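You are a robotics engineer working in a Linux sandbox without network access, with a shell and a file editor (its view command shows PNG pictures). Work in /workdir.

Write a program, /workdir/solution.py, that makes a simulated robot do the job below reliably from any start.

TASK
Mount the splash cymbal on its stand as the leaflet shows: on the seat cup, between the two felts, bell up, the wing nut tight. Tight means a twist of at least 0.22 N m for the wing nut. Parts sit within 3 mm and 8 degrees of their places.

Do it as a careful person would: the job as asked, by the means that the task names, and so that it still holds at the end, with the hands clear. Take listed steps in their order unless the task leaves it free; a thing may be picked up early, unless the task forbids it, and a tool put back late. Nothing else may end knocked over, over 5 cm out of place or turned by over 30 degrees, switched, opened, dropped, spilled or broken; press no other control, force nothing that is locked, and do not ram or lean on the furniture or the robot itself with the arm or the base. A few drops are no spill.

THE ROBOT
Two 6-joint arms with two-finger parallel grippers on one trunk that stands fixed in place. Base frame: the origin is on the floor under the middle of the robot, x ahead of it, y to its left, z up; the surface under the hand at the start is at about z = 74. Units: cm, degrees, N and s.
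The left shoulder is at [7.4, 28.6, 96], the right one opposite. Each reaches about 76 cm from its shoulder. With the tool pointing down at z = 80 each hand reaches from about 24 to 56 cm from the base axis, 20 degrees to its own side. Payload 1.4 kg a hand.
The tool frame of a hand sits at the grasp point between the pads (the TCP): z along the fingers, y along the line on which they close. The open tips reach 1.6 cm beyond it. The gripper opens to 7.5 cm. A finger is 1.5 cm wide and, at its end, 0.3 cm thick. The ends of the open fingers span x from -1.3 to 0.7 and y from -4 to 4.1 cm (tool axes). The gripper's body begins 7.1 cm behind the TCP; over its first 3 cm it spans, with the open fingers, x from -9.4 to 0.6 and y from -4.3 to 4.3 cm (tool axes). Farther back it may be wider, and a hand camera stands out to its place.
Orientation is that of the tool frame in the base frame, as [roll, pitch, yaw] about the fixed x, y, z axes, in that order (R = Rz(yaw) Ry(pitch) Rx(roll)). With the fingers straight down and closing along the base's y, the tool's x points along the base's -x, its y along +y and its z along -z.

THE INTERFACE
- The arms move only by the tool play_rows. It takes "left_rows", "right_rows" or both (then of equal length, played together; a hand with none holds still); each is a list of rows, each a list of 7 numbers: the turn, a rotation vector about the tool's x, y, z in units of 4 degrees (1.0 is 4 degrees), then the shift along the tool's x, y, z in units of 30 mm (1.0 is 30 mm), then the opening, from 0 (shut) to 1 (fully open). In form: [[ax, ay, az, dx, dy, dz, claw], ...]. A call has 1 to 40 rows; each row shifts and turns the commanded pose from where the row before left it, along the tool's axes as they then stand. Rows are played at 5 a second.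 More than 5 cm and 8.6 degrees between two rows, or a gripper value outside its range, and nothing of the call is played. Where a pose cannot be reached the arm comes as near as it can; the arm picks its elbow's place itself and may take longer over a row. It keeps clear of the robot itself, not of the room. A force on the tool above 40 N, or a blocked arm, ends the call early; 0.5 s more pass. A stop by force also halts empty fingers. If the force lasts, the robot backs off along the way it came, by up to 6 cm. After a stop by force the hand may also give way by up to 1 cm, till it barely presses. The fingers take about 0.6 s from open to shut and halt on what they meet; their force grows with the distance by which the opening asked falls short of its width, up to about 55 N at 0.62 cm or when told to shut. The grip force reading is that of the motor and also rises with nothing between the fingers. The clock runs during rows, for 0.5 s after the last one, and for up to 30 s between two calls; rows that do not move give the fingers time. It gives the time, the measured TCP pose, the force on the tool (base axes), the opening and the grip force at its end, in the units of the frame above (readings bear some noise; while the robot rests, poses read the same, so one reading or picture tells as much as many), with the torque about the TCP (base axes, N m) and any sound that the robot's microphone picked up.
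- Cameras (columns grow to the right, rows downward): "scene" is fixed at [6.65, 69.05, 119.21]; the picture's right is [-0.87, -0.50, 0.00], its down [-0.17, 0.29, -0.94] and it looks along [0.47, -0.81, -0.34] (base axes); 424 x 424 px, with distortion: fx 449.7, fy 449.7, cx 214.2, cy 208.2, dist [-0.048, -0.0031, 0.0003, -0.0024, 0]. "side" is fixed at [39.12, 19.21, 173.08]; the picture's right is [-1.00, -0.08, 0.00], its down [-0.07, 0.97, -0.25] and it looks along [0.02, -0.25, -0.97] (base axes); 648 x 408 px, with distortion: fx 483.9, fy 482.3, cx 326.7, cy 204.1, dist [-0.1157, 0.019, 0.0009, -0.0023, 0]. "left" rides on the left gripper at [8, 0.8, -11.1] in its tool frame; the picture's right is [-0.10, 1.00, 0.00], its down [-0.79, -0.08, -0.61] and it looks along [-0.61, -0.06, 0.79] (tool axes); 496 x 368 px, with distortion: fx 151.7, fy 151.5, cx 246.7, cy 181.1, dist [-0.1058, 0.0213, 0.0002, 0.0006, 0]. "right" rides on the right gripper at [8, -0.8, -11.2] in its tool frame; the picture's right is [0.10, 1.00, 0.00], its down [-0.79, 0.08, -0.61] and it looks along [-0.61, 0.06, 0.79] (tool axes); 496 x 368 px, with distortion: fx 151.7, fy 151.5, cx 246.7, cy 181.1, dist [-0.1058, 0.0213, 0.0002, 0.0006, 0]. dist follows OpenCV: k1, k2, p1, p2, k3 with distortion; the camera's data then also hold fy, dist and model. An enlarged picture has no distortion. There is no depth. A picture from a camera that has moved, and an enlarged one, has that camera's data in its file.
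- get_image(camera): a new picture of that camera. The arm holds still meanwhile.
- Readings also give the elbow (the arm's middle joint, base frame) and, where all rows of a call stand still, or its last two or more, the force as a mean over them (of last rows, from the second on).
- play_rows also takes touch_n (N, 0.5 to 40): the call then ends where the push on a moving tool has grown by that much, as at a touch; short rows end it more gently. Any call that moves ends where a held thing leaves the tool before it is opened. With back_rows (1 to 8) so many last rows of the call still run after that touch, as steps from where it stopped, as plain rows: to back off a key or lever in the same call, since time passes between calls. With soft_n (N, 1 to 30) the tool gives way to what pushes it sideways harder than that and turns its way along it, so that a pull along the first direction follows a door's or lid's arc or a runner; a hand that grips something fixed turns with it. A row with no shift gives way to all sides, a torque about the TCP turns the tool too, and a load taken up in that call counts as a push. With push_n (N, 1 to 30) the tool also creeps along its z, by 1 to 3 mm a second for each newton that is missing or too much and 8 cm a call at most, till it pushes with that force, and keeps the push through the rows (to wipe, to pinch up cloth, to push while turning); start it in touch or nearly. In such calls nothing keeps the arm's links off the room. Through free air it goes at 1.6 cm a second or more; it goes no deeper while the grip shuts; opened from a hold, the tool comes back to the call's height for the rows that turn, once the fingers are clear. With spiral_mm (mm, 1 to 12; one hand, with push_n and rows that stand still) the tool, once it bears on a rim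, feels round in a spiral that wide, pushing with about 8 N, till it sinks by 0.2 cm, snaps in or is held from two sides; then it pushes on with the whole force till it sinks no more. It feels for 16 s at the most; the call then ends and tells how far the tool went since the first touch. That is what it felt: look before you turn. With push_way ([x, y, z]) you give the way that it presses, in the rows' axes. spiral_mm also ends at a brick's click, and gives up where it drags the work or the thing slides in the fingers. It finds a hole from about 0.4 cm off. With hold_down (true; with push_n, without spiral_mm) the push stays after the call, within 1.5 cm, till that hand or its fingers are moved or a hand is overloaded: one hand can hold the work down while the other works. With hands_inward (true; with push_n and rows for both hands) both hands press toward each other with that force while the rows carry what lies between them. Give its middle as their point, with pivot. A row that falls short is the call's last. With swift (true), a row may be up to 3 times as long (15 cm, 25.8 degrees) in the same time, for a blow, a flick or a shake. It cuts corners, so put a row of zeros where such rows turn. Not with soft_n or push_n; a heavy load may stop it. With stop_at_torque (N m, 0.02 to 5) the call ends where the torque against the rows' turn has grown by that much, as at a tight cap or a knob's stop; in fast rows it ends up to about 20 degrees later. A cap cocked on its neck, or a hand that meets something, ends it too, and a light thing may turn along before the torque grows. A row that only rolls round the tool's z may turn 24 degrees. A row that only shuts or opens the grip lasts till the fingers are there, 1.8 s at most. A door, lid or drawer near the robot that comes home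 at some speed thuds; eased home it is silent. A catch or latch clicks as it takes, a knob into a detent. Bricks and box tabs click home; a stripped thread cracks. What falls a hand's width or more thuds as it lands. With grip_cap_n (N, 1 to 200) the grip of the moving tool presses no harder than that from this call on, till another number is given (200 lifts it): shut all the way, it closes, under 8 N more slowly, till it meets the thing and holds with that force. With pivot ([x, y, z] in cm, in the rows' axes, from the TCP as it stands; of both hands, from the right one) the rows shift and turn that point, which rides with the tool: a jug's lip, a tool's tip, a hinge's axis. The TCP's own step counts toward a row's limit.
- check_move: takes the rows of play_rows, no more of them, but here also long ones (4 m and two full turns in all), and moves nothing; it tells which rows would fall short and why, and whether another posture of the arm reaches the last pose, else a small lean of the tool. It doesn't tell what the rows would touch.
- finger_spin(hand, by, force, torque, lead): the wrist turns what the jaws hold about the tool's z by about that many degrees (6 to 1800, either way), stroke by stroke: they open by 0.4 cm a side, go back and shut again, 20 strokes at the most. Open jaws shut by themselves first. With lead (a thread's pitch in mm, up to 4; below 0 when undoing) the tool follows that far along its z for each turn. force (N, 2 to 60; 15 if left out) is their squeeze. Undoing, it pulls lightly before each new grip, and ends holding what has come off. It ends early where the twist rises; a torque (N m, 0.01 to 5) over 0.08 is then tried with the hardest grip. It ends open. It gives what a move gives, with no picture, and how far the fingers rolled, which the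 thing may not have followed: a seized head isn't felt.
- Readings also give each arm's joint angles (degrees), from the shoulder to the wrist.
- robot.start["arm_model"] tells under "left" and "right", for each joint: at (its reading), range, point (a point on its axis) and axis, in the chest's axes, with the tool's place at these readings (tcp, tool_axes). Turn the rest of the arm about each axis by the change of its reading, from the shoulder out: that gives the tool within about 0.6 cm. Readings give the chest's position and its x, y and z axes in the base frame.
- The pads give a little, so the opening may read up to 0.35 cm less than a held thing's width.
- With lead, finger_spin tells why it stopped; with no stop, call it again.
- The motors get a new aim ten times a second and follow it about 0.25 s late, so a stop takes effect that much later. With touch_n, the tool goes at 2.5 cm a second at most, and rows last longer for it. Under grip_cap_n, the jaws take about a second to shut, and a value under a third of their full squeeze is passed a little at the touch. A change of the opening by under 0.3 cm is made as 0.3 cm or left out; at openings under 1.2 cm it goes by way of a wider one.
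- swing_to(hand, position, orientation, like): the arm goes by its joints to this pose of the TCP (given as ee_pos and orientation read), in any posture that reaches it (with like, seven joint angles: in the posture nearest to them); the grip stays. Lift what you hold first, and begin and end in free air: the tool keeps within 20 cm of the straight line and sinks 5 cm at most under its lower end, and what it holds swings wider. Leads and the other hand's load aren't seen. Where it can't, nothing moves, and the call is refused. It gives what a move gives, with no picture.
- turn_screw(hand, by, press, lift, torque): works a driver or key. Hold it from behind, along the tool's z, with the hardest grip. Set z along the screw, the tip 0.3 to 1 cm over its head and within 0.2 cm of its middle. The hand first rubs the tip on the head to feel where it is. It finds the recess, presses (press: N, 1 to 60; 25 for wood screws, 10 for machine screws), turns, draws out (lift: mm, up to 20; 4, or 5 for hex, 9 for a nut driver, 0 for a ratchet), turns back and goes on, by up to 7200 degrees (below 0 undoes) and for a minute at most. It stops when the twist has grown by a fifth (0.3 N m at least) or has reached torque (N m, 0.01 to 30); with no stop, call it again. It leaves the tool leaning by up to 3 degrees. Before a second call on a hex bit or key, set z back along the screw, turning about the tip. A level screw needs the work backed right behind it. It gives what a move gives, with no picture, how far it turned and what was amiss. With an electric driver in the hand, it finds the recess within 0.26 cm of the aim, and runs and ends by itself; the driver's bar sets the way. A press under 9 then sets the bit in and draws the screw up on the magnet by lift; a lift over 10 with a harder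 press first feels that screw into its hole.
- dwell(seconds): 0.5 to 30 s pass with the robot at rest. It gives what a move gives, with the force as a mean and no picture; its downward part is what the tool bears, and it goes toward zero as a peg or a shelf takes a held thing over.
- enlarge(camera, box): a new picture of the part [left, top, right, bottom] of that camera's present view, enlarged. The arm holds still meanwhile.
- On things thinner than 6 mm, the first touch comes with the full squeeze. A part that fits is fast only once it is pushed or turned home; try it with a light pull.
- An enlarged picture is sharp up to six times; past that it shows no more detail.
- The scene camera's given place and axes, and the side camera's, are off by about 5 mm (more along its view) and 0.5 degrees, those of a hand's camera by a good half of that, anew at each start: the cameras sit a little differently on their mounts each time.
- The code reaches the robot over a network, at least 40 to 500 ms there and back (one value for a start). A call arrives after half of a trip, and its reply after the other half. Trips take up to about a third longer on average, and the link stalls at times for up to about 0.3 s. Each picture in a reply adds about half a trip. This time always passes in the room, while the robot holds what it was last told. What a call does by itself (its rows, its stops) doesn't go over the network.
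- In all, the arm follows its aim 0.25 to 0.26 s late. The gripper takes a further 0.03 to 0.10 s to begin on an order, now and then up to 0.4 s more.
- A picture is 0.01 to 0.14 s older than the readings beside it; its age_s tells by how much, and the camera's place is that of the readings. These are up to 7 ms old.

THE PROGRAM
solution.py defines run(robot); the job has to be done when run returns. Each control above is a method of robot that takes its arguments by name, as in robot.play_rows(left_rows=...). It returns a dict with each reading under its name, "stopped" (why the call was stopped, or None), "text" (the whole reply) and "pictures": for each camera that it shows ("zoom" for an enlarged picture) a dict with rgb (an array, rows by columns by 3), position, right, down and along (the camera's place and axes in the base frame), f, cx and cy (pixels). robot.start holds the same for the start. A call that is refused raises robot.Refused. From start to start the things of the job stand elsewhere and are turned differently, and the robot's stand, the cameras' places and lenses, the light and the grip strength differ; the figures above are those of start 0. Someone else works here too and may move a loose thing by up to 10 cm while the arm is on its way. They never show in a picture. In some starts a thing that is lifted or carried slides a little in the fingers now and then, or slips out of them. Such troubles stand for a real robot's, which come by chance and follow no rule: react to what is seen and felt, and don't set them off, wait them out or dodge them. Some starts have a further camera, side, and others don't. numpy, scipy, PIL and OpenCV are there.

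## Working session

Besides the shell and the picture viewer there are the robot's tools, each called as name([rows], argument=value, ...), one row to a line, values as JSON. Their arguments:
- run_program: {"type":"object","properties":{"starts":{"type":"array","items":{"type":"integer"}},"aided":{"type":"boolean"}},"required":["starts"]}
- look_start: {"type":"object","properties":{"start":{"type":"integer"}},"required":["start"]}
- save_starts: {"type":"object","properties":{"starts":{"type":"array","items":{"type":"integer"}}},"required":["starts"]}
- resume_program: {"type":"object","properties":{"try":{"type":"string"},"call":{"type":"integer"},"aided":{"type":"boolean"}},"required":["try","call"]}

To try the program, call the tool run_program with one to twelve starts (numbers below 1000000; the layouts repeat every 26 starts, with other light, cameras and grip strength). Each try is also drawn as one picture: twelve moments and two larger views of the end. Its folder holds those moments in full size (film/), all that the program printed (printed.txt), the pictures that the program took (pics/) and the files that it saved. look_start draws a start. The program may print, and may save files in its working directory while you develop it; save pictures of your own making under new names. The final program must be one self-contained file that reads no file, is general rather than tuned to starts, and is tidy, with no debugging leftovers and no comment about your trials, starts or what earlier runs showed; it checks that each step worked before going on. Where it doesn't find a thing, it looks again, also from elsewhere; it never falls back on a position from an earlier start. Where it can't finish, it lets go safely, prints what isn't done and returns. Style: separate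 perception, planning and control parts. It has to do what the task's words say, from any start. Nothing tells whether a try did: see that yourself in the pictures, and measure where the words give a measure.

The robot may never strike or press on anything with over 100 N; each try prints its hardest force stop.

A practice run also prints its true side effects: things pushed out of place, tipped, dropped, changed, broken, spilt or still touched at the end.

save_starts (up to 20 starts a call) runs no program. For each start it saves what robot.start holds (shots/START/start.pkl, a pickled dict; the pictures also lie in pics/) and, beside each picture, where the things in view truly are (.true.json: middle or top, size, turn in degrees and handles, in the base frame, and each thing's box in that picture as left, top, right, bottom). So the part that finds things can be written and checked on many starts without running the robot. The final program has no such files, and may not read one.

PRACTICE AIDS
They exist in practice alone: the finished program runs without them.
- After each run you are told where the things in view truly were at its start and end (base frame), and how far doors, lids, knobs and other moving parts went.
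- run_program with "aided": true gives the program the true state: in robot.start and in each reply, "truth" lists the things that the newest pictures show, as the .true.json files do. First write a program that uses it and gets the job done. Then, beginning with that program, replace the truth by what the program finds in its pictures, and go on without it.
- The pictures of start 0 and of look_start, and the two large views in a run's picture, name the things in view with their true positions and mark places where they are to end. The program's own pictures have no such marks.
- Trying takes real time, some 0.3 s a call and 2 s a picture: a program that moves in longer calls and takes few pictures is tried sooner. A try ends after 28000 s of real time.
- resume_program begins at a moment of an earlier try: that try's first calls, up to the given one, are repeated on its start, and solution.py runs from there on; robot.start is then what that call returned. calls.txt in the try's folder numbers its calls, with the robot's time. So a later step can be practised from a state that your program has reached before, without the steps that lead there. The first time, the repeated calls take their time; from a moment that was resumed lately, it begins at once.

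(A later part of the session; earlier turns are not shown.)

```bash
cd /workdir; cat dev/core.py; cat dev/shapes.py; cat dev/lib.py
```

```text
import numpy as np, cv2
from scipy.ndimage import gaussian_filter1d, maximum_filter1d
from scipy.spatial.transform import Rotation
UP = np.array([0.0, 0.0, 1.0])

GAMMA = 1.0
LOOKS = {'grey': np.array([0.5, 0.5, -1]), 'brass': np.array([-0.5, -0.5, 1]), 'dark': np.ones(3) / 3, 'red': np.array([-1.0, 1, 0])}
def unit(v):
    return v / (np.linalg.norm(v, axis=-1, keepdims=True) + 1e-12)
def turn(v): return Rotation.from_rotvec(v).as_matrix()
def turn_of(R): return Rotation.from_matrix(R).as_rotvec()

class Pose:
    def __init__(self, p=(0, 0, 0), R=np.eye(3)):
        self.p, self.R = np.array(p, float), np.array(R, float)
    def __matmul__(self, o): return Pose(self.out(o.p), self.R @ o.R)
    def inv(self): return Pose(-self.p @ self.R, self.R.T)
    def out(self, x): return np.asarray(x) @ self.R.T + self.p
    def into(self, x): return (np.asarray(x) - self.p) @ self.R
    def moved(self, d): return Pose(self.p + d[:3], turn(d[3:]) @ self.R)
    def minus(self, o): return np.r_[self.p - o.p, turn_of(self.R @ o.R.T)]
    def __repr__(s): return f'{np.round(s.p,2)} z{np.round(np.degrees(np.arcsin(s.R[:2,2])),1)}'

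class Lathe:
    """A solid of revolution; profile runs (radius, height) with the solid on its left."""
    def __init__(self, profile, look, skip=(), creases=()):
        self.profile = np.array(profile, float)
        self.look = look if isinstance(look, list) else [look] * len(profile)
        self.creases = creases
        step = np.diff(self.profile, axis=0)
        self.normals = unit(np.c_[step[:, 1], -step[:, 0]])
    def contour(self, eye, spacing):
        out = []
        for i in range(1, len(self.profile) - 1):
            r, h = self.profile[i]
            (a, b), (c, d) = self.normals[i - 1:i + 1]
            if self.look[i] is None or a * d - b * c <= 0: continue
            ang = np.linspace(0, 2 * np.pi, int(np.clip(2 * np.pi * r / spacing, 12, 160)), endpoint=False)
            radial = np.c_[np.cos(ang), np.sin(ang), 0 * ang]
            x = r * radial + h * UP
            n1, n2 = a * radial + b * UP, c * radial + d * UP
            f1, f2 = ((n * (eye - x)).sum(1) > 0 for n in (n1, n2))
            rim = f1 != f2
            out.append((x[rim], np.cross(UP, radial)[rim], (n1 + n2)[rim], self.look[i], i))
            if i in self.creases:
                m = f1 & f2
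                out.append((x[m], np.cross(UP, radial)[m], (n1 - n2)[m], 'edge', i + .25))
        reach, bearing = np.hypot(*eye[:2]), np.arctan2(eye[1], eye[0])
        for i, (a, b) in enumerate(self.normals):
            (r0, h0), (r1, h1) = self.profile[i:i + 2]
            n = int(np.hypot(r1 - r0, h1 - h0) / spacing)
            if a < 0.3 or n < 1 or self.look[i] is None: continue
            cos = (r0 - b / a * (eye[2] - h0)) / max(reach, 1e-6)
            if abs(cos) >= 1: continue
            s = (np.arange(n)[:, None] + 0.5) / n
            for ang in bearing + np.arccos(cos) * np.array([1, -1]):
                radial = np.array([np.cos(ang), np.sin(ang), 0])
                lo, hi = r0 * radial + h0 * UP, r1 * radial + h1 * UP
                out.append((lo + s * (hi - lo), 0 * s + unit(hi - lo), 0 * s + a * radial + b * UP, self.look[i], i + .5))
        return out
    def hides(self, eye, x):
        d = x - eye
        far = 1 - 0.12 / np.linalg.norm(d, axis=1)
        hit = np.zeros(len(x), bool)
        dz = np.where(abs(d[:, 2]) < 1e-9, 1e-9, d[:, 2])
        for (r0, h0), (r1, h1) in zip(self.profile, self.profile[1:]):
            if abs(h1 - h0) < 1e-6:
                t = (h0 - eye[2]) / dz
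                r = np.linalg.norm(eye[:2] + t[:, None] * d[:, :2], axis=1)
                hit |= (t > 0) & (t < far) & (r > min(r0, r1)) & (r < max(r0, r1))
                continue
            k = (r1 - r0) / (h1 - h0)
            re = r0 + k * (eye[2] - h0)
            a = (d[:, :2] ** 2).sum(1) - (k * dz) ** 2
            b = d[:, :2] @ eye[:2] - re * k * dz
            disc = b * b - a * (eye[:2] @ eye[:2] - re * re)
            for sign in (1, -1):
                t = (-b + sign * np.sqrt(np.maximum(disc, 0))) / (a + 1e-12)
                z = eye[2] + t * dz
                hit |= (disc > 1e-3 * a * a / (d * d).sum(1)) & (t > 0) & (t < far) & (z > min(h0, h1)) & (z < max(h0, h1))
        return hit

class Prism:
    """A convex outline in the x-z plane (counter-clockwise), drawn out along y."""
    def __init__(self, outline, half, look):
        o = np.array(outline, float); n = len(o)
        self.look = look
        self.corners = np.array([[x, y, z] for y in (-half, half) for x, z in o])
        step = np.roll(o, -1, 0) - o
        self.normals = np.vstack([unit(np.c_[step[:, 1], 0 * step[:, 0], -step[:, 0]]), [0, -1, 0], [0, 1, 0]])
        self.offsets = (self.corners @ self.normals.T).max(0)
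        self.edges = [e for i in range(n) for e in ((i, i + n, i, (i - 1) % n), (i, (i + 1) % n, i, n), (i + n, (i + 1) % n + n, i, n + 1))]
    def contour(self, eye, spacing):
        facing = self.normals @ eye > self.offsets
        out = []
        for j, (a, b, f, g) in enumerate(self.edges):
            lo, hi = self.corners[a], self.corners[b]
            n = int(np.linalg.norm(hi - lo) / spacing)
            if n and (facing[f] or facing[g]):
                s = (np.arange(n)[:, None] + 0.5) / n
                side = self.normals[f] + self.normals[g] * (1 if facing[f] != facing[g] else -1)
                out.append((lo + s * (hi - lo), 0 * s + unit(hi - lo), 0 * s + side, self.look if facing[f] != facing[g] else 'edge', j))
        return out
    def hides(self, eye, x):
        d = x - eye
        rate = d @ self.normals.T
        t = (self.offsets - 0.01 - self.normals @ eye) / np.where(abs(rate) < 1e-9, 1e-9, rate)
        enter = np.where(rate < 0, t, 0).max(1)
        leave = np.where(rate >= 0, t, 1).min(1)
        return enter < leave

class Sheet:
    def __init__(self, hx, hy): self.half = np.array([hx, hy, 0])
    def contour(self, eye, spacing):
        out = []
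        for j, (o, t) in enumerate((np.eye(3)[[0, 1]], np.eye(3)[[1, 0]], -np.eye(3)[[0, 1]], -np.eye(3)[[1, 0]])):
            s = np.linspace(-1, 1, int(2 * abs(t @ self.half) / max(spacing, 0.3)))[1:-1, None]
            out.append((self.half * (o + s * t), 0 * s + t, 0 * s + o, 'grey', j))
        return out
    def hides(self, eye, x): return np.zeros(len(x), bool)

class Thing:
    def __init__(self, solids, pose, name=''):
        self.solids, self.pose, self.name = solids, pose, name
    def hides(self, eye, x):
        eye, x = self.pose.into(eye), self.pose.into(x)
        return np.any([s.hides(eye, x) for s in self.solids], axis=0)

class View:
    def __init__(self, picture, carrier, mount):
        self.rgb = np.asarray(picture['rgb'], np.float32)
        self.carrier, self.mount = carrier, mount
        self.f = np.array([picture['f'], picture.get('fy', picture['f'])])
        self.centre = np.array([picture['cx'], picture['cy']])
        self.dist = np.array(picture.get('dist', np.zeros(5)), float)
        self.size = np.array(self.rgb.shape[1::-1])
    @property
    def pose(self): return self.carrier.pose @ self.mount
    def project(self, x):
        q = self.pose.into(x)
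        z = np.maximum(q[..., 2], 1e-3)
        u, v = q[..., 0] / z, q[..., 1] / z
        k1, k2, p1, p2, k3 = self.dist
        r2 = np.minimum(u * u + v * v, 25)
        g = 1 + r2 * (k1 + r2 * (k2 + r2 * k3))
        return np.stack([u * g + 2 * p1 * u * v + p2 * (r2 + 2 * u * u), v * g + p1 * (r2 + 2 * v * v) + 2 * p2 * u * v], -1) * self.f + self.centre
    def shows(self, uv, margin=2):
        return ((uv > margin) & (uv < self.size - 1 - margin)).all(-1)
    def sample(self, uv):
        uv = uv.astype(np.float32)
        return cv2.remap(self.rgb, uv[..., 0], uv[..., 1], cv2.INTER_LINEAR, borderMode=cv2.BORDER_REPLICATE)

def camera_pose(picture):
    axes = np.array([picture['right'], picture['down'], picture['along']], float).T
    return Pose(picture['position'], Rotation.from_matrix(axes).as_matrix())

class Trace:
    """The visible contour of one thing in one view, with the picture's edges across it."""
    def __init__(self, view, thing, others=()):
        self.view, self.thing = view, thing
        cam = view.pose
        depth = max(np.linalg.norm(thing.pose.p - cam.p), 8)
        pieces = [c for s in thing.solids for c in s.contour(thing.pose.into(cam.p), 3.5 * depth / view.f[0])]
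        x, t, o = (np.vstack([c[i] for c in pieces]) for i in range(3))
        look = np.concatenate([[c[3]] * len(c[0]) for c in pieces])
        ids = np.concatenate([[c[4]] * len(c[0]) for c in pieces])
        x, t, o = thing.pose.out(x), t @ thing.pose.R.T, o @ thing.pose.R.T
        uv = view.project(x)
        keep = view.shows(uv)
        for other in [thing, *others]:
            keep[keep] = ~other.hides(cam.p, x[keep] + 0.02 * unit(o[keep]) * (other is thing))
        self.x, t, o, self.uv, self.look, self.ids = x[keep], t[keep], o[keep], uv[keep], look[keep], ids[keep]
        grad = np.stack([(view.project(self.x + 1e-3 * e) - self.uv) / 1e-3 for e in np.eye(3)], -1)
        self.along = unit(np.einsum('nij,nj->ni', grad, t))
        self.across = self.along[:, ::-1] * [1, -1]
        self.across *= np.where(np.einsum('ni,nij,nj->n', self.across, grad, o) < 0, -1, 1)[:, None]
        self.grad = np.einsum('ni,nij->nj', self.across, grad)
    def jacobian(self, body):
        sign = (body is self.thing) - (body is self.view.carrier)
        return sign * np.c_[self.grad, np.cross(self.x - body.pose.p, self.grad)]
    def colours(self, s):
        """Colours at the offsets s across the contour, smoothed along it."""
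        uv = self.uv[:, None] + s[..., None] * self.across[:, None]
        span = np.clip(self.view.f[0] / 220, 1.2, 3.6)
        return np.mean([self.view.sample(uv + k * self.along[:, None]) for k in np.linspace(-span, span, 5)], axis=0)
    def response(self, reach):
        """Edge strength at offsets -reach..reach (half-pixel steps) across the contour."""
        p = np.log(self.colours(np.arange(-2 * reach - 3, 2 * reach + 4) / 2) + 14)
        step = (p[:, 6:] + p[:, 5:-1] + p[:, 4:-2] - p[:, 2:-4] - p[:, 1:-5] - p[:, :-6]) / 3
        out = np.sqrt((step ** 2).mean(2))
        for look, weights in LOOKS.items():
            out[self.look == look] = np.maximum(step[self.look == look] @ weights, 0)
        return out
    def edges(self, reach):
        g = self.response(reach + 2)
        s = np.arange(g.shape[1]) / 2 - reach - 2
        g = g * ((g >= maximum_filter1d(g, 5, axis=1)) & (abs(s) <= reach))
        k = (np.sqrt(g) * np.exp(-(s / reach) ** 2)).argmax(1)
        offset, top = s[k], g[np.arange(len(k)), k]
        for _ in range(2):
            p = self.colours(offset[:, None] + np.linspace(-2, 2, 9)) ** GAMMA
            jump = p[:, -1] - p[:, 0]
            share = np.einsum('nsc,nc->ns', p - p[:, :1], jump) / ((jump ** 2).sum(1, keepdims=True) + 1e-6)
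            offset = offset + np.clip(2 - (share.sum(1) - 0.5) / 2, -0.6, 0.6)
        return offset, np.clip((top - 0.02) / 0.12, 0, 1)

def spread(shift, degrees):
    return np.r_[np.broadcast_to(shift, 3), np.radians(np.broadcast_to(degrees, 3))] + 1e-6

def search(body, sigma, traces, rng=np.random.default_rng(0), count=600):
    """Move a body to where its contours lie best on edges, within about 2.5 sigma."""
    traces = [t for t in traces if len(t.x)]
    if not traces: return 0
    J = np.vstack([t.jacobian(body) for t in traces]) * sigma
    reach = int(np.clip(2.5 * np.percentile(np.linalg.norm(J, axis=1), 90), 4, 70))
    g = np.vstack([t.response(reach) for t in traces])
    g = g / (g + 0.15)
    g = np.pad(g - 0.7 * gaussian_filter1d(g, 16, axis=1), ((0, 0), (1, 1)))
    rows = np.arange(len(J))
    pool, scale = np.zeros((1, 6)), 1.1
    for width in np.geomspace(max(reach / 7, 1), 0.7, 7):
        soft = gaussian_filter1d(maximum_filter1d(g, int(2 * width) * 2 + 1, axis=1), width, axis=1)
        soft[:, [0, -1]] = 0
        cov = np.linalg.inv(np.eye(6) / scale ** 2 + (J.T @ J / len(J) / (2 * width) ** 2 if len(pool) > 1 else 0))
        pool = np.vstack([pool, pool[rng.integers(len(pool), size=count * (3 if len(pool) == 1 else 1))]])
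        noise = rng.multivariate_normal(np.zeros(6), cov, len(pool)); noise[:30] = 0
        pool = pool + noise
        k = np.clip(np.rint(2 * (pool @ J.T + reach)).astype(int) + 1, 0, g.shape[1] - 1)
        score = soft[rows, k].mean(1) - 0.003 * (pool ** 2).sum(1)
        pool, scale = pool[np.argsort(-score)[:30]], scale * 0.7
    body.pose = body.pose.moved(pool[0] * sigma)
    return score.max()

def refine(priors, make_traces, reaches=(5, 3, 2)):
    """Least squares over the poses of several bodies; priors: {body: (pose, sigma)}."""
    bodies = list(priors)
    stiff = np.concatenate([priors[b][1] for b in bodies]) ** -2.0
    for reach in reaches:
        traces = [t for t in make_traces() if len(t.x)]
        if not traces: return [], np.diag(1 / stiff)
        J = np.vstack([np.hstack([t.jacobian(b) for b in bodies]) for t in traces])
        found = [t.edges(reach) for t in traces]
        d, trust = (np.concatenate(a) for a in zip(*found))
        off = np.concatenate([b.pose.minus(priors[b][0]) for b in bodies])
        step = np.zeros(len(off))
        for width in np.geomspace(reach, max(reach / 3, 0.8), 6):
            w = trust / (1 + ((d - J @ step) / width) ** 2) ** 2
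            H = J.T @ (w[:, None] * J) + np.diag(stiff)
            step = np.linalg.solve(H, J.T @ (w * d) - stiff * off)
        for i, b in enumerate(bodies):
            b.pose = b.pose.moved(step[6 * i:6 * i + 6])
    miss = np.split(d - J @ step, np.cumsum([len(t.x) for t in traces]))
    for t, m, (_, trust) in zip(traces, miss, found):
        t.miss, t.good = m, (abs(m) < 1.2) & (trust > 0.25)
    return traces, np.linalg.inv(H)

def overlay(view, traces, scale=2):
    im = cv2.resize(view.rgb[..., ::-1].astype(np.uint8), None, fx=scale, fy=scale, interpolation=cv2.INTER_CUBIC)
    for t in traces:
        if t.view is not view: continue
        for u, g in zip(t.uv, getattr(t, 'good', np.ones(len(t.uv), bool))):
            cv2.circle(im, (int(((u[0] + .5) * scale - .5) * 16), int(((u[1] + .5) * scale - .5) * 16)), 9, (0, 255, 0) if g else (255, 0, 255), -1, cv2.LINE_AA, 4)
    return im
from core import *
BOARD=[Sheet(10.7,27.7)]
STAND=[Lathe([(0,0),(6,0),(6,.8),(1.8,1.5),(1.0,2.7),(.78,2.7),(.78,11.3),(1.1,11.3),(1.1,12.2),(.4,12.2),(.4,16.8),(.3,16.9),(0,16.9)],
   [None,'dark','dark',None,None,None,'edge','edge','edge','edge','edge','edge',None],creases=(8,))]
CUP=[Lathe([(.45,0),(1.9,0),(1.9,.9),(.6,.9),(.6,3.6),(.45,3.6),(.45,0)],['dark']*5+[None]*2)]
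FELT=[Lathe([(.7,0),(1.8,0),(1.8,1.2),(.7,1.2),(.7,0)],['red']*3+['edge',None],creases=(2,3))]
CYMBAL=[Lathe([(.7,1.3),(1.55,1.3),(2.25,.72),(7.5,0),(7.5,.1),(2.3,.82),(1.6,1.4),(.7,1.4),(.7,1.3)],[None,None,None,'brass','brass',None,'edge','edge',None],creases=(6,7))]
WING=[(.9,.3),(1.95,.95),(2.3,2.1),(1.8,2.4),(.75,1.35)]
def nut(W=WING,r=.95,h=1.35): return [Lathe([(.42,0),(r,0),(r,h),(.42,h),(.42,0)],'edge',creases=(2,3)),Prism(W,.2,'edge'),Prism([(-x,z) for x,z in W[::-1]],.2,'edge')]
NUT=nut()
def finger_solids(width):
    out=[]
    for s in (1,-1):
        for pts in ([(-.6,1.6,.3),(.6,1.6,.3),(-1.6,0,.7),(.7,0,.7),(-2.6,-2,1.3),(.7,-2,1.3)],[(-2.6,-2,1.3),(.7,-2,1.3),(-5,-5,3),(.7,-5,3),(-9.4,-7.1,4),(.7,-7.1,4)]):
            out.append(Hull([(x,s*(width/2+y),z) for x,z,t in pts for y in (-.05,t)]))
    out.append(Hull([(x,y,z) for x in(-9.4,.7) for y in(-5,5) for z in(-7.1,-10.5)]))
    out.append(Hull([(x,y,z) for x in(-7.6,-1.2) for y in(-3.2,3.2) for z in(-10,-24)]))
    return out
from scipy.spatial import ConvexHull
class Hull(Prism):
    def __init__(s,pts):
        e=ConvexHull(pts).equations; s.normals,s.offsets=e[:,:3],-e[:,3]; s.corners=np.array(pts)
import numpy as np, cv2, pickle
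from kin import *
np.set_printoptions(precision=2,suppress=True,linewidth=160)
def rows_to(p0,R0,p1,R1,claw,step=2.0,ang=6,n=None):
    rv=logR(R0.T@R1)
    if n is None: n=int(max(1,np.ceil(np.linalg.norm(p1-p0)/step),np.ceil(np.degrees(np.linalg.norm(rv))/ang)))
    out=[];R=R0
    for i in range(n):
        d=R.T@(p1-p0)/n
        out.append([float(x) for x in list(np.degrees(rv)/n/4)+list(d/3)+[claw]])
        R=R@rotv(rv/n)
    return out
class Arm:
    def __init__(s,robot,hand):
        s.robot=robot;s.h=hand;s.r=robot.start
        s.kin=Kin(pickle.load(open('/workdir/shots/1/start.pkl','rb')),hand)
        s.sync(); s.claw=1.0 if s.r[hand+'_width']>7 else 0.
        s.base=np.array([6,30. if hand=='left' else -30])
    def sync(s): s.p,s.R=s.read()
    def read(s):
        return np.array(s.r[s.h+'_ee_pos']), Rot.from_euler('xyz',s.r[s.h+'_orientation'],degrees=True).as_matrix()
    def q(s):
        return s.kin.ik(*s.read(),np.radians(s.r[s.h+'_joint angles'])[J])[0]
    def az(s,p): return np.degrees(np.arctan2(p[1]-s.base[1],p[0]-s.base[0]))
    def play(s,rows,**kw):
        for i in range(0,len(rows),40):
            s.r=s.robot.play_rows(**{s.h+'_rows':rows[i:i+40]},**kw)
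            extra=[l for l in s.r['text'].split('\n') if not l.startswith(('time_s','left_','right_','chest','right joints','left joints'))]
            if extra or s.r['stopped']: print('   !!',s.r['stopped'],extra)
            if s.r['stopped']: s.sync(); break
        return s.r
    def path(s,poses,claw=None,step=2.0,ang=6,n=None,**kw):
        if claw is not None: s.claw=claw
        rows=[]
        for p,R in poses:
            p=np.array(p,float); R=s.R if R is None else R
            rows+=rows_to(s.p,s.R,p,R,s.claw,step,ang,n); s.p,s.R=p,R
        return s.play(rows,**kw)
    def move(s,p,R=None,**kw): return s.path([(p,R)],**kw)
    def by(s,d,**kw): return s.move(s.p+np.array(d),**kw)
    def grip(s,claw,n=3,**kw):
        s.claw=claw; return s.play([[0,0,0,0,0,0,claw]]*n,**kw)
    def swing(s,p,R):
        q,e=s.kin.ik(np.array(p,float),R,s.q())
        like=list(np.degrees(q)); like.insert(2,0.)
        s.r=s.robot.swing_to(hand=s.h,position=[float(x) for x in p],orientation=[float(x) for x in Rot.from_matrix(R).as_euler('xyz',degrees=True)],like=[float(x) for x in like])
        s.p,s.R=np.array(p,float),R
    def show(s,tag=''):
        p,R=s.read();h=s.h;r=s.r
        print(tag,h[0],r['time_s'],'p',p,'err',p-s.p,np.degrees(logR(R@s.R.T)),'F',r[h+'_wrist_force'],'T',r[h+'_torque'],'w',r[h+'_width'],r[h+'_grasp_force'])
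LOG=[]
def snap(robot,arm,cam=None,box=None,tag=''):
    cam=cam or arm.h
    if box is None: r=robot.get_image(camera=cam); p=r['pictures'][cam]
    else: r=robot.enlarge(camera=cam,box=[float(b) for b in box]); p=r['pictures']['zoom']
    LOG.append(dict(tag=tag,cam=cam,box=box,pic=p,truth=r.get('truth'),r={k:v for k,v in arm.r.items() if k not in('pictures','arm_model')}))
    pickle.dump(LOG,open('log.pkl','wb'))
    return p,r.get('truth')
def truth(ts,name):
    return [t for t in ts if t['name']==name]
from reg0 import *
def locate(robot,arm,S,tag='loc',quiet=False):
    """true tool pose (nominal mount) from the board"""
    p,tr=snap(robot,arm,tag=tag); v=View(p); c0,R0=v.c.copy(),v.R.copy()
    th,a,b,sd=register(v,np.array([S[0],S[1],74.9])); fixed(v,th)
    pr,Rr=arm.read(); dR=v.R@R0.T
    pt=v.c+dR@(pr-c0)
    arm.dp,arm.dR,arm.view=pt-pr,dR,v
    if not quiet: print('  loc',arm.h,pt,'dp',arm.dp,'dR',np.degrees(logR(dR)),a,b)
    return pt,dR@Rr
def goto(robot,arm,S,p,R,n=2,**kw):
    for i in range(n):
        pt,Rt=locate(robot,arm,S)
        arm.move(arm.p+p-pt,R@Rt.T@arm.R,**kw)
    return locate(robot,arm,S)
def zoom_at(robot,arm,X,half,tag=''):
    u=arm.view.project(np.array(X,float)); w=max(half*151.7/np.linalg.norm(X-arm.view.c),41.4); h=w*368/496
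    u=np.clip(u,[w,h],[496-w,368-h])
    return snap(robot,arm,box=[u[0]-w,u[1]-h,u[0]+w,u[1]+h],tag=tag)
```

View /workdir/start0/pics/000_scene.png

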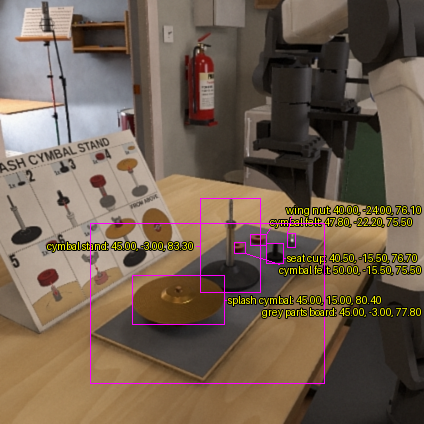

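View /workdir/start0/pics/000_side.png

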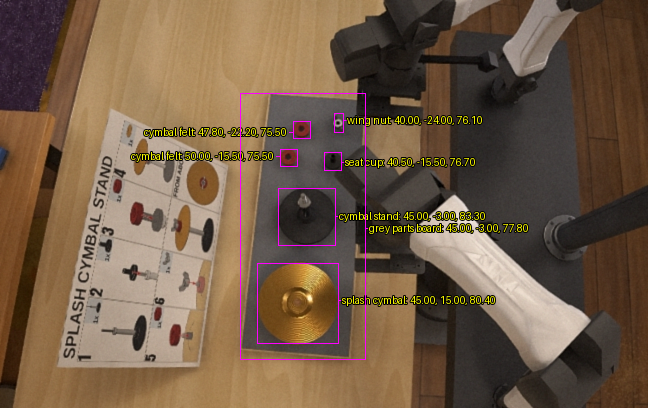

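```bash
cd /workdir; cat dev/reach.py dev/mont.py dev/dims.py dev/ba2.py dev/reg0.py dev/vis.py; python3 -c "
import pickle
s=pickle.load(open('shots/0/start.pkl','rb'))
print(s.keys()); print(s['arm_model']); print(s['text'][:3000])
"; cat shots/0/pics/*side*.true.json | head -c 3000
```

```text
from kin import *
import pickle
np.set_printoptions(precision=0,suppress=True,linewidth=200)
st=pickle.load(open('../shots/1/start.pkl','rb'))
K=Kin(st,'right');L=Kin(st,'left')
def best(k,p,R):
    b=None
    for s in ([0,40,80,0,90,0],[0,70,90,-50,90,90],[0,70,90,-50,90,-90],[0,70,60,0,30,0],[0,70,60,0,150,0]):
        q=np.radians(s); q[0]=0.3
        q,e=k.ik(np.array(p,float),R,q)
        if e<.01:
            m=np.degrees(np.minimum(q-k.lim[:,0],k.lim[:,1]-q).min())
            if b is None or m>b[0]: b=(m,np.degrees(q))
    return b
if __name__=='__main__':
  for Y in [(45,15),(50,10),(50,25),(40,25),(40,15)]:
    for roll in (90,-90):
      for pitch in (0,8):
        s=f'pick {Y} roll {roll} down {pitch}: '
        for az in range(-105,1,15):
            p=np.array([*Y,80.8])-6.3*np.array([np.cos(np.radians(az)),np.sin(np.radians(az)),0])
            b=best(L,p,tool(az,90-pitch,roll)); s+=f' {az}:'+('--' if b is None else f'{b[0]:.0f}')
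        print(s)
  for Y in [(45,-3),(50,-8),(50,7),(40,7)]:
    for roll in (90,-90):
      for z in (93,89):
        s=f'place {Y} roll {roll} z {z}: '
        for az in range(-120,1,15):
            p=np.array([*Y,z])-6.3*np.array([np.cos(np.radians(az)),np.sin(np.radians(az)),0])
            b=best(L,p,tool(az,97,roll)); s+=f' {az}:'+('--' if b is None else f'{b[0]:.0f}')
        print(s)
  print(best(L,[42,21,80.8],tool(-60,85,90)),best(L,[42,21,80.8],tool(-60,85,-90)))
  for Y,z in [((45,-3),94),((50,2),94),((45,7),94),((50,7),94),((35,-14),76),((45,-29),76),((55,-9),76)]:
    for tilt in (0,20,35,45,-35):
        s=f'right {Y} z {z} tilt {tilt}: '
        for az in range(-90,151,15):
            b=best(K,[*Y,z],tool(az,tilt)); s+='' if b is None else f' {az}:{b[0]:.0f}'
        print(s)
import sys,cv2,glob,numpy as np,os
def mont(fs,cols=3,out='/workdir/pics/m.png',w=496,h=368):
    ims=[]
    for f in fs:
        im=cv2.imread(f) if isinstance(f,str) else f
        s=min(w/im.shape[1],h/im.shape[0]); im=cv2.resize(im,None,fx=s,fy=s,interpolation=cv2.INTER_AREA if s<1 else cv2.INTER_CUBIC)
        c=np.zeros((h,w,3),np.uint8); c[:min(h,im.shape[0]),:min(w,im.shape[1])]=im[:h,:w]
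        if isinstance(f,str): cv2.putText(c,os.path.basename(f)[:-4],(3,12),0,0.45,(0,255,255),1)
        ims.append(c)
    while len(ims)%cols: ims.append(np.zeros((h,w,3),np.uint8))
    cv2.imwrite(out,np.vstack([np.hstack(ims[i:i+cols]) for i in range(0,len(ims),cols)]))
if __name__=='__main__':
    d=glob.glob(f'/workdir/runs/{int(sys.argv[1]):03d}_*')[0]
    fs=[f for f in sorted(glob.glob(d+'/pics/*.png')) if not os.path.basename(f).startswith('000')]
    if len(sys.argv)>2: fs=eval('fs['+sys.argv[2]+']') if ':' in sys.argv[2] else [fs[int(i)] for i in sys.argv[2].split(',')]
    cols=int(sys.argv[3]) if len(sys.argv)>3 else 3
    w=int(sys.argv[4]) if len(sys.argv)>4 else 496
    print(len(fs)); mont(fs,cols,w=w,h=w*368//496)
from shapes import *; import pickle,sys
from mont import mont
np.set_printoptions(precision=2,suppress=True,linewidth=170)
def readpose(r,h): return Pose(r[h+'_ee_pos'],Rotation.from_euler('xyz',r[h+'_orientation'],degrees=True).as_matrix())
def report(traces):
    for t in traces:
        g=np.linalg.norm(t.grad,axis=1)
        print('    ',t.thing.name,f'f{t.view.f[0]:.0f}',t.good.sum(),'/',len(t.good),' '.join(f'{i:g}:{np.median((t.miss/g)[t.ids==i])*10:+.2f}({(t.good&(t.ids==i)).sum()})' for i in np.unique(t.ids) if (t.ids==i).sum()>3))
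if __name__=='__main__':
    log=pickle.load(open('../runs/005_start0/log.pkl','rb'))
    board=Thing(BOARD,Pose([45,-3,74.9]),'board');stand=Thing(STAND,Pose([45,-3,74.9]),'stand');cym=Thing(CYMBAL,Pose([45,15,79.7]),'cym')
    th={'nut':Thing(NUT,Pose([40,-24,74.9],turn(UP*np.radians(-65))),'nut'),'cup':Thing(CUP,Pose([40.5,-15.5,74.9]),'cup'),'felt':Thing(FELT,Pose([50,-15.5,74.9]),'felt'),'base':stand,'rod':stand,'stand':stand,'cym':cym,'cymhole':cym}
    ims=[]
    for i,e in enumerate(log):
        if e['cam'] not in('left','right'): continue
        if e['box'] is None:
            rp=readpose(e['r'],e['cam']); hand=Thing(finger_solids(7.5),rp); mount=rp.inv()@camera_pose(e['pic']); v=View(e['pic'],hand,mount)
            mk=lambda:[Trace(v,board,[hand,stand,cym]),Trace(v,stand,[hand,cym])]
            sg=spread(.7,3); search(hand,sg,mk()); tr,cov=refine({hand:(rp,sg)},mk)
            d=hand.pose.minus(rp); print(i,e['cam'],d[:3],np.degrees(d[3:]),np.sqrt(np.diag(cov))[:3],[(int(t.good.sum()),len(t.good)) for t in tr])
            if i+1<len(log) and log[i+1]['tag'] in ('base','cym'): report(tr)
        elif e['tag'] in th:
            z=View(e['pic'],hand,mount); o=th[e['tag']]; p0=o.pose
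            mk=lambda:[Trace(z,o,[hand])]
            sg=spread([.15,.15,.02],[.1,.1,1]); search(o,sg,mk()); tr,cov=refine({o:(p0,sg)},mk,(6,4,4))
            print('  ',e['tag'],o.pose.p-p0.p); report(tr); ims.append(overlay(z,tr)); o.pose=p0
    mont([ims[i] for i in eval(sys.argv[1])],3,w=660,h=490)
import os; os.environ['OMP_NUM_THREADS']='1'; os.environ['OPENBLAS_NUM_THREADS']='1'
from dims import *
import core,json
core.GAMMA=float(sys.argv[1])
def run(s):
    log=pickle.load(open(f'../runs/006_start{s}/log.pkl','rb'))
    T=json.load(open(f'../shots/{s}/pics/000_side.true.json'))['things']
    def at(n,z): return [Pose([*t['centre'][:2],z],turn(UP*np.radians(t['yaw']))) for t in T if t['name']==n]
    stand_s=Lathe([(0,.1),(6,.1),(6,1.1),(1.8,1.6),(1.0,2.7),(.75,2.7),(.75,11.3),(1.1,11.3),(1.1,12.2),(.37,12.2),(.37,16.8),(.3,16.9),(0,16.9)],
       [None,'dark','dark',None,None,'edge','edge','edge','edge','edge','edge','edge',None],creases=(8,))
    cym_s=Lathe([(.65,1.2),(1.95,1.2),(2.65,.62),(7.59,0),(7.6,.1),(2.7,.72),(2,1.3),(.65,1.3),(.65,1.2)],[None,None,None,'brass','brass',None,None,None,None])
    sheet=Sheet(10.66,27.66); S=at('cymbal stand',74.9)[0].p
    import copy
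    W=[(.9,.3),(2,.78),(2.27,1.93),(1.62,2.37),(.8,1.38)]; Nn=nut(W); F=copy.deepcopy(FELT)
    board=Thing([sheet],Pose(S),'board');stand=Thing([stand_s],Pose(S),'stand');cym=Thing([cym_s],at('splash cymbal',79.7)[0],'cym')
    nt=Thing([Nn[0]],at('wing nut',74.9)[0],'nut');wings=Thing(Nn[1:],nt.pose)
    cup=Thing(copy.deepcopy(CUP),at('seat cup',74.9)[0],'cup');felts=[Thing(F,p,'felt') for p in at('cymbal felt',74.9)]
    things=[board,stand,cym,cup]+([nt] if s not in(2,8,10) else [])+felts
    groups=[]
    for i,e in enumerate(log):
        if e['cam'] not in('left','right'): continue
        if e['box'] is None:
            rp=readpose(e['r'],e['cam']); hand=Thing(finger_solids(e['r'][e['cam']+'_width']),rp); mount=rp.inv()@camera_pose(e['pic']); v=View(e['pic'],hand,mount)
            mk=lambda:[Trace(v,t,[hand,stand,cym]) for t in (board,stand,cup,*felts)]
            sg=spread(.7,3); search(hand,sg,mk()); refine({hand:(rp,sg)},mk); groups.append((hand,[v],rp,e))
        elif e['tag'] not in('fingers',): groups[-1][1].append(View(e['pic'],hand,mount))
    keys=[('board',0),('board',1),('board',2)]+[(t.name,i,k) for t in things[1:-1] for i in range(len(t.solids[0].profile)) for k in (0,1)]
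    N=6*len(groups); n=N+len(keys); cum=np.zeros(len(keys))
    for reach in (8,5,3,3,2,2):
        rows=[];D=[];W=[];TR=[]
        for gi,(hand,views,_,_) in enumerate(groups):
            for v in views:
                for t in things:
                    if t is nt and v.f[0]<500: continue
                    tr=Trace(v,t,[hand,wings]+[o for o in things if o is not t])
                    if not len(tr.x): continue
                    d,w=tr.edges(reach if v.f[0]>200 else min(reach,3)); Jm=np.zeros((len(d),n)); Jm[:,6*gi:6*gi+6]=tr.jacobian(hand)
                    loc=tr.x-t.pose.p
                    if t is board:
                        for k in (0,1): Jm[:,N+k]=(tr.ids%2==k)*tr.grad[:,k]*np.sign(loc[:,k])
                        Jm[:,N+2]=tr.grad[:,2]
                    else:
                        gr=(unit(loc[:,:2])*tr.grad[:,:2]).sum(1)
                        for j,i in enumerate(tr.ids):
                            if i%1==.5:
                                for a in (int(i),int(i)+1): Jm[j,N+keys.index((t.name,a,0))]=gr[j]/2
                            else:
                                c=N+keys.index((t.name,int(i),0)); Jm[j,c]=gr[j]; Jm[j,c+1]=tr.grad[j,2]
                    rows.append(Jm);D.append(d);W.append(w);TR.append(tr)
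        Jm=np.vstack(rows);d=np.concatenate(D);w0=np.concatenate(W)
        st=np.r_[np.tile(spread(1,2),len(groups))**-2,np.full(len(keys),.03**-2)]; x=np.zeros(n); off=np.r_[np.zeros(N),cum]
        for wd in np.geomspace(reach,max(.8,reach/3),6):
            w=w0/(1+((d-Jm@x)/wd)**2)**2; x=np.linalg.solve(Jm.T@(w[:,None]*Jm)+np.diag(st),Jm.T@(w*d)-st*off)
        for gi,g in enumerate(groups): g[0].pose=g[0].pose.moved(x[6*gi:6*gi+6])
        cum+=x[N:]; sheet.half[:2]+=x[N:N+2]; board.pose=board.pose.moved(np.r_[0,0,x[N+2],0,0,0])
        for k,dx in zip(keys[3:],x[N+3:]):
            t=[t for t in things if t.name==k[0]][0]; t.solids[0].profile[k[1],k[2]]+=dx
    res={}
    for tr,m in zip(TR,np.split(d-Jm@x,np.cumsum([len(t.x) for t in TR]))):
        res.setdefault((tr.thing.name,tr.view.f[0]>200),[]).append(m)
    out={t.name:t.solids[0].profile for t in things[1:]}; out['board']=np.array([[*sheet.half[:2]],[board.pose.p[2],0]])
    return out,{k:np.concatenate(v) for k,v in res.items()},[(e['cam'],e['tag'],rp,h.pose,e['r'][e['cam']+'_joint angles']) for h,_,rp,e in groups]
if __name__=='__main__':
    from multiprocessing import Pool
    R=Pool(2).map(run,range(12)); pickle.dump(R,open(f'/tmp/ba{sys.argv[1]}.pkl','wb'))
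    for k in ('board','stand','cym','cup','felt','nut'):
        a=np.array([r[0][k] for r in R if k in r[0]]); m,sd=np.median(a,0),a.std(0)
        print(k,' '.join(f'{i}:({m[i,0]:.3f},{m[i,1]:.3f})±({sd[i,0]*10:.2f},{sd[i,1]*10:.2f})mm' for i in range(len(m)) if sd[i].max()>1e-4))
    for k in sorted(R[0][1]):
        m=np.concatenate([r[1].get(k,[]) for r in R]); print(k,f'med {np.median(m):+.2f} mad {np.median(abs(m)):.2f} inl {(abs(m)<1).mean():.2f}',end=' | ')
from vis import *
def yellow(rgb):
    return np.log((rgb[...,0]+rgb[...,1])/2+12)-np.log(rgb[...,2]+12)
def board_pts(S,hx=10.7,hy=27.7):
    ty=np.linspace(-1,1,114)[1:-1,None];tx=np.linspace(-1,1,46)[1:-1,None]
    X=[];T=[];O=[]
    for s in(1,-1):
        X+=[S+[s*hx,0,0]+ty*[0,hy,0],S+[0,s*hy,0]+tx*[hx,0,0]]
        T+=[0*ty+[0,1,0],0*tx+[1,0,0]];O+=[0*ty+[s,0,0],0*tx+[0,s,0]]
    return np.vstack(X),np.vstack(T),np.vstack(O)
def sample(F,uv):
    return cv2.remap(F,uv[...,0].astype(np.float32),uv[...,1].astype(np.float32),cv2.INTER_LINEAR,borderMode=cv2.BORDER_REPLICATE)
def register(v,S,hx=10.7,hy=27.7,free=False):
    F=cv2.GaussianBlur(yellow(v.rgb),(0,0),0.6)
    th=np.zeros(8); sig=np.array([2,2,2,.1,.1,.1,1 if free else 1e-5,1 if free else 1e-5])
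    def pr(th,d=None):
        X,T,O=board_pts(S,hx+th[6],hy+th[7])
        if d=='t': X=X+.05*T
        if d=='o': X=X+.05*O
        return v.project(X,v.c+th[:3],rotv(th[3:6])@v.R)
    for L in (22,22,14,8,5,3,2,2):
        u=pr(th);t=pr(th,'t')-u;o=pr(th,'o')-u
        n=np.c_[t[:,1],-t[:,0]];n/=np.linalg.norm(n,axis=1)[:,None]+1e-9;n*=np.sign((n*o).sum(1))[:,None]
        ok=(u>2).all(1)&(u[:,0]<v.w-3)&(u[:,1]<v.h-3)
        s=np.arange(-L-1,L+1.01,.25)
        P=sample(F,u[:,None]+s[None,:,None]*n[:,None]); G=(P[:,8:]-P[:,:-8]); s=s[4:-4]
        k=(G*np.exp(-.5*(s/L)**2)).argmax(1); i=np.arange(len(k)); g=G[i,k]
        kk=np.clip(k[:,None]+np.arange(-5,6),0,len(s)-1); W=np.maximum(G[i[:,None],kk]-.5*g[:,None],0)
        d=(W*s[kk]).sum(1)/(W.sum(1)+1e-9)
        ok&=g>.12
        Jm=np.stack([((pr(th+e*1e-4)-u)*n).sum(1)/1e-4 for e in np.eye(8)],1)
        dt=np.zeros(8)
        for it in range(12):
            r=d-Jm@dt; sc=max(L/6,.3)*max(1,3-it/3); w=ok/(1+(r/sc)**2)**2/.5**2
            dt=np.linalg.solve(Jm.T@(w[:,None]*Jm)+np.diag(sig**-2.),Jm.T@(w*d)-th*sig**-2.)
        th=th+dt
    inl=ok&(abs(r)<1)
    return th,inl.sum(),ok.sum(),r[inl].std()
def fixed(v,th):
    v.c=v.c+th[:3]; v.R=rotv(th[3:6])@v.R; return v
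import numpy as np, cv2
from kin import rotv, logR
class View:
    def __init__(s,p):
        s.rgb=np.asarray(p['rgb']).astype(np.float32)
        s.c=np.array(p['position'],float)
        U,_,Vt=np.linalg.svd(np.array([p['right'],p['down'],p['along']],float).T); s.R=U@Vt
        s.f=np.array([p['f'],p.get('fy',p['f'])]); s.pp=np.array([p['cx'],p['cy']]); s.k=np.array(p.get('dist',[0]*5),float)
        s.h,s.w=s.rgb.shape[:2]
    def project(s,X,c=None,R=None):
        c=s.c if c is None else c; R=s.R if R is None else R
        P=(X-c)@R; z=np.maximum(P[...,2],1e-3); x=P[...,0]/z; y=P[...,1]/z
        r2=np.minimum(x*x+y*y,25); k=s.k; g=1+k[0]*r2+k[1]*r2*r2
        return np.stack([x*g+2*k[2]*x*y+k[3]*(r2+2*x*x),y*g+k[2]*(r2+2*y*y)+2*k[3]*x*y],-1)*s.f+s.pp
    def rays(s,uv):
        K=np.array([[s.f[0],0,s.pp[0]],[0,s.f[1],s.pp[1]],[0,0,1]])
        n=cv2.undistortPointsIter(np.asarray(uv,float).reshape(-1,1,2),K,s.k,None,None,(3,50,1e-8)).reshape(-1,2)
        d=np.c_[n,np.ones(len(n))]@s.R.T
        return d/np.linalg.norm(d,axis=1)[:,None]
    def on_plane(s,uv,z):
        d=s.rays(uv); return s.c+d*((z-s.c[2])/d[:,2])[:,None]
def draw(v,X,scale=1,im=None,col=(0,255,0)):
    if im is None: im=cv2.resize(v.rgb[...,::-1].astype(np.uint8),None,fx=scale,fy=scale,interpolation=cv2.INTER_CUBIC)
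    for u in (v.project(X) if X.shape[1]==3 else X):
        if abs(u).max()<3000: cv2.circle(im,(int(((u[0]+.5)*scale-.5)*16),int(((u[1]+.5)*scale-.5)*16)),10,col,-1,cv2.LINE_AA,4)
    return im
dict_keys(['stopped', 'text', 'time_s', 'left_ee_pos', 'left_orientation', 'left_wrist_force', 'left_torque', 'left_width', 'left_grasp_force', 'left_joint angles', 'left_elbow', 'right_ee_pos', 'right_orientation', 'right_wrist_force', 'right_torque', 'right_width', 'right_grasp_force', 'right_joint angles', 'right_elbow', 'chest position', 'chest axes', 'pictures', 'arm_model'])
{'left': {'at': [45.12, 18.95, 0.0, 82.77, 77.89, 89.46, 44.82], 'range': [[-148.0, 173.0], [-88.0, 118.0], [0.0, 0.0], [2.0, 175.0], [-88.0, 88.0], [2.0, 178.0], [-118.0, 118.0]], 'point': [[6.0, 30.0, -4.09], [7.41, 28.58, 0.0], [7.41, 28.58, 0.0], [13.46, 22.51, 24.97], [31.24, 4.64, 25.87], [34.07, 1.81, 18.49], [31.28, 4.57, 14.94]], 'axis': [[0.0, 0.0, -1.0], [0.7086, 0.7056, 0.0], [0.0, 0.0, 0.0], [0.7086, 0.7056, 0.0], [0.7086, 0.7056, 0.0], [0.7056, -0.7086, 0.0068], [0.0019, 0.0115, 0.9999]], 'slides': [False, False, False, False, False, False, False], 'tcp': [26.85, 4.44, 1.85], 'tool_axes': [[-1.0, 0.0053, 0.0018], [0.0053, 0.9999, -0.0115], [-0.0019, -0.0115, -0.9999]]}, 'right': {'at': [23.79, 3.76, 0.0, 93.63, 82.43, 89.66, 23.76], 'range': [[-148.0, 173.0], [-88.0, 118.0], [0.0, 0.0], [2.0, 175.0], [-88.0, 88.0], [2.0, 178.0], [-118.0, 118.0]], 'point': [[6.0, -30.0, -4.09], [7.83, -29.19, 0.0], [7.83, -29.19, 0.0], [9.41, -28.49, 26.34], [32.35, -18.38, 29.14], [35.99, -16.78, 21.75], [32.37, -18.35, 18.21]], 'axis': [[0.0, 0.0, 1.0], [-0.4034, 0.915, 0.0], [0.0, 0.0, 0.0], [-0.4034, 0.915, 0.0], [-0.4034, 0.915, 0.0], [-0.915, -0.4034, -0.0031], [0.0004, 0.0067, -1.0]], 'slides': [False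, False, False, False, False, False, False], 'tcp': [27.98, -18.26, 5.11], 'tool_axes': [[-1.0, -0.0006, -0.0004], [-0.0006, 1.0, 0.0067], [0.0004, 0.0067, -1.0]]}}
time_s: 0.0
left_ee_pos: [26.87, 4.44, 97.85]
left_orientation: [-179.3, -0.1, 179.7]
left_wrist_force: [-0.2, -0.1, 0.1]
left_torque: [-0.02, -0.03, 0.0]
left_width: 7.49
left_grasp_force: 0.1
left_joint angles: [45.1, 18.9, 0.0, 82.8, 77.9, 89.5, 44.8]
left_elbow: [13.49, 22.5, 121.01]
right_ee_pos: [27.97, -18.28, 101.1]
right_orientation: [179.6, 0.0, 180.0]
right_wrist_force: [0.0, 0.2, 0.3]
right_torque: [0.01, -0.01, -0.03]
right_width: 7.49
right_grasp_force: 0.0
right_joint angles: [23.8, 3.8, 0.0, 93.6, 82.4, 89.7, 23.8]
right_elbow: [9.41, -28.48, 122.29]
chest position: [0.0, -0.02, 96.0]
chest axes: [[1.0, -0.0002, 0.0], [0.0002, 1.0, 0.0], [0.0, 0.0, 1.0]]
{"time_s": 0.0, "things": [{"name": "seat cup", "centre": [40.5, -15.5, 76.7], "size": [3.8, 3.8, 3.6], "yaw": -90.0, "tilt": 0, "foot_top_z": [74.9, 78.5], "box": [324, 152, 341, 170]}, {"name": "cymbal felt", "centre": [50.0, -15.5, 75.5], "size": [3.6, 3.4, 1.2], "yaw": -90.0, "tilt": 0, "foot_top_z": [74.9, 76.1], "box": [280, 149, 297, 166]}, {"name": "splash cymbal", "centre": [45.0, 15.0, 80.4], "size": [15.2, 14.8, 1.4], "yaw": -90.0, "tilt": 0, "foot_top_z": [79.7, 81.1], "box": [257, 263, 338, 343]}, {"name": "cymbal felt", "centre": [47.8, -22.2, 75.5], "size": [3.6, 3.4, 1.2], "yaw": -54.0, "tilt": 0, "foot_top_z": [74.9, 76.1], "box": [293, 121, 310, 138]}, {"name": "wing nut", "centre": [40.0, -24.0, 76.1], "size": [4.6, 1.9, 2.4], "yaw": -65.0, "tilt": 0, "foot_top_z": [74.9, 77.3], "box": [334, 113, 343, 132]}, {"name": "cymbal stand", "centre": [45.0, -3.0, 83.3], "size": [12.0, 12.0, 16.9], "yaw": -90.0, "tilt": 0, "foot_top_z":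 [74.9, 91.8], "box": [278, 188, 335, 245]}, {"name": "grey parts board", "centre": [45.0, -3.0, 77.8], "size": [56.0, 22.0, 7.7], "yaw": -90.0, "tilt": 0, "foot_top_z": [74.0, 81.7], "box": [240, 93, 365, 359]}]}
```

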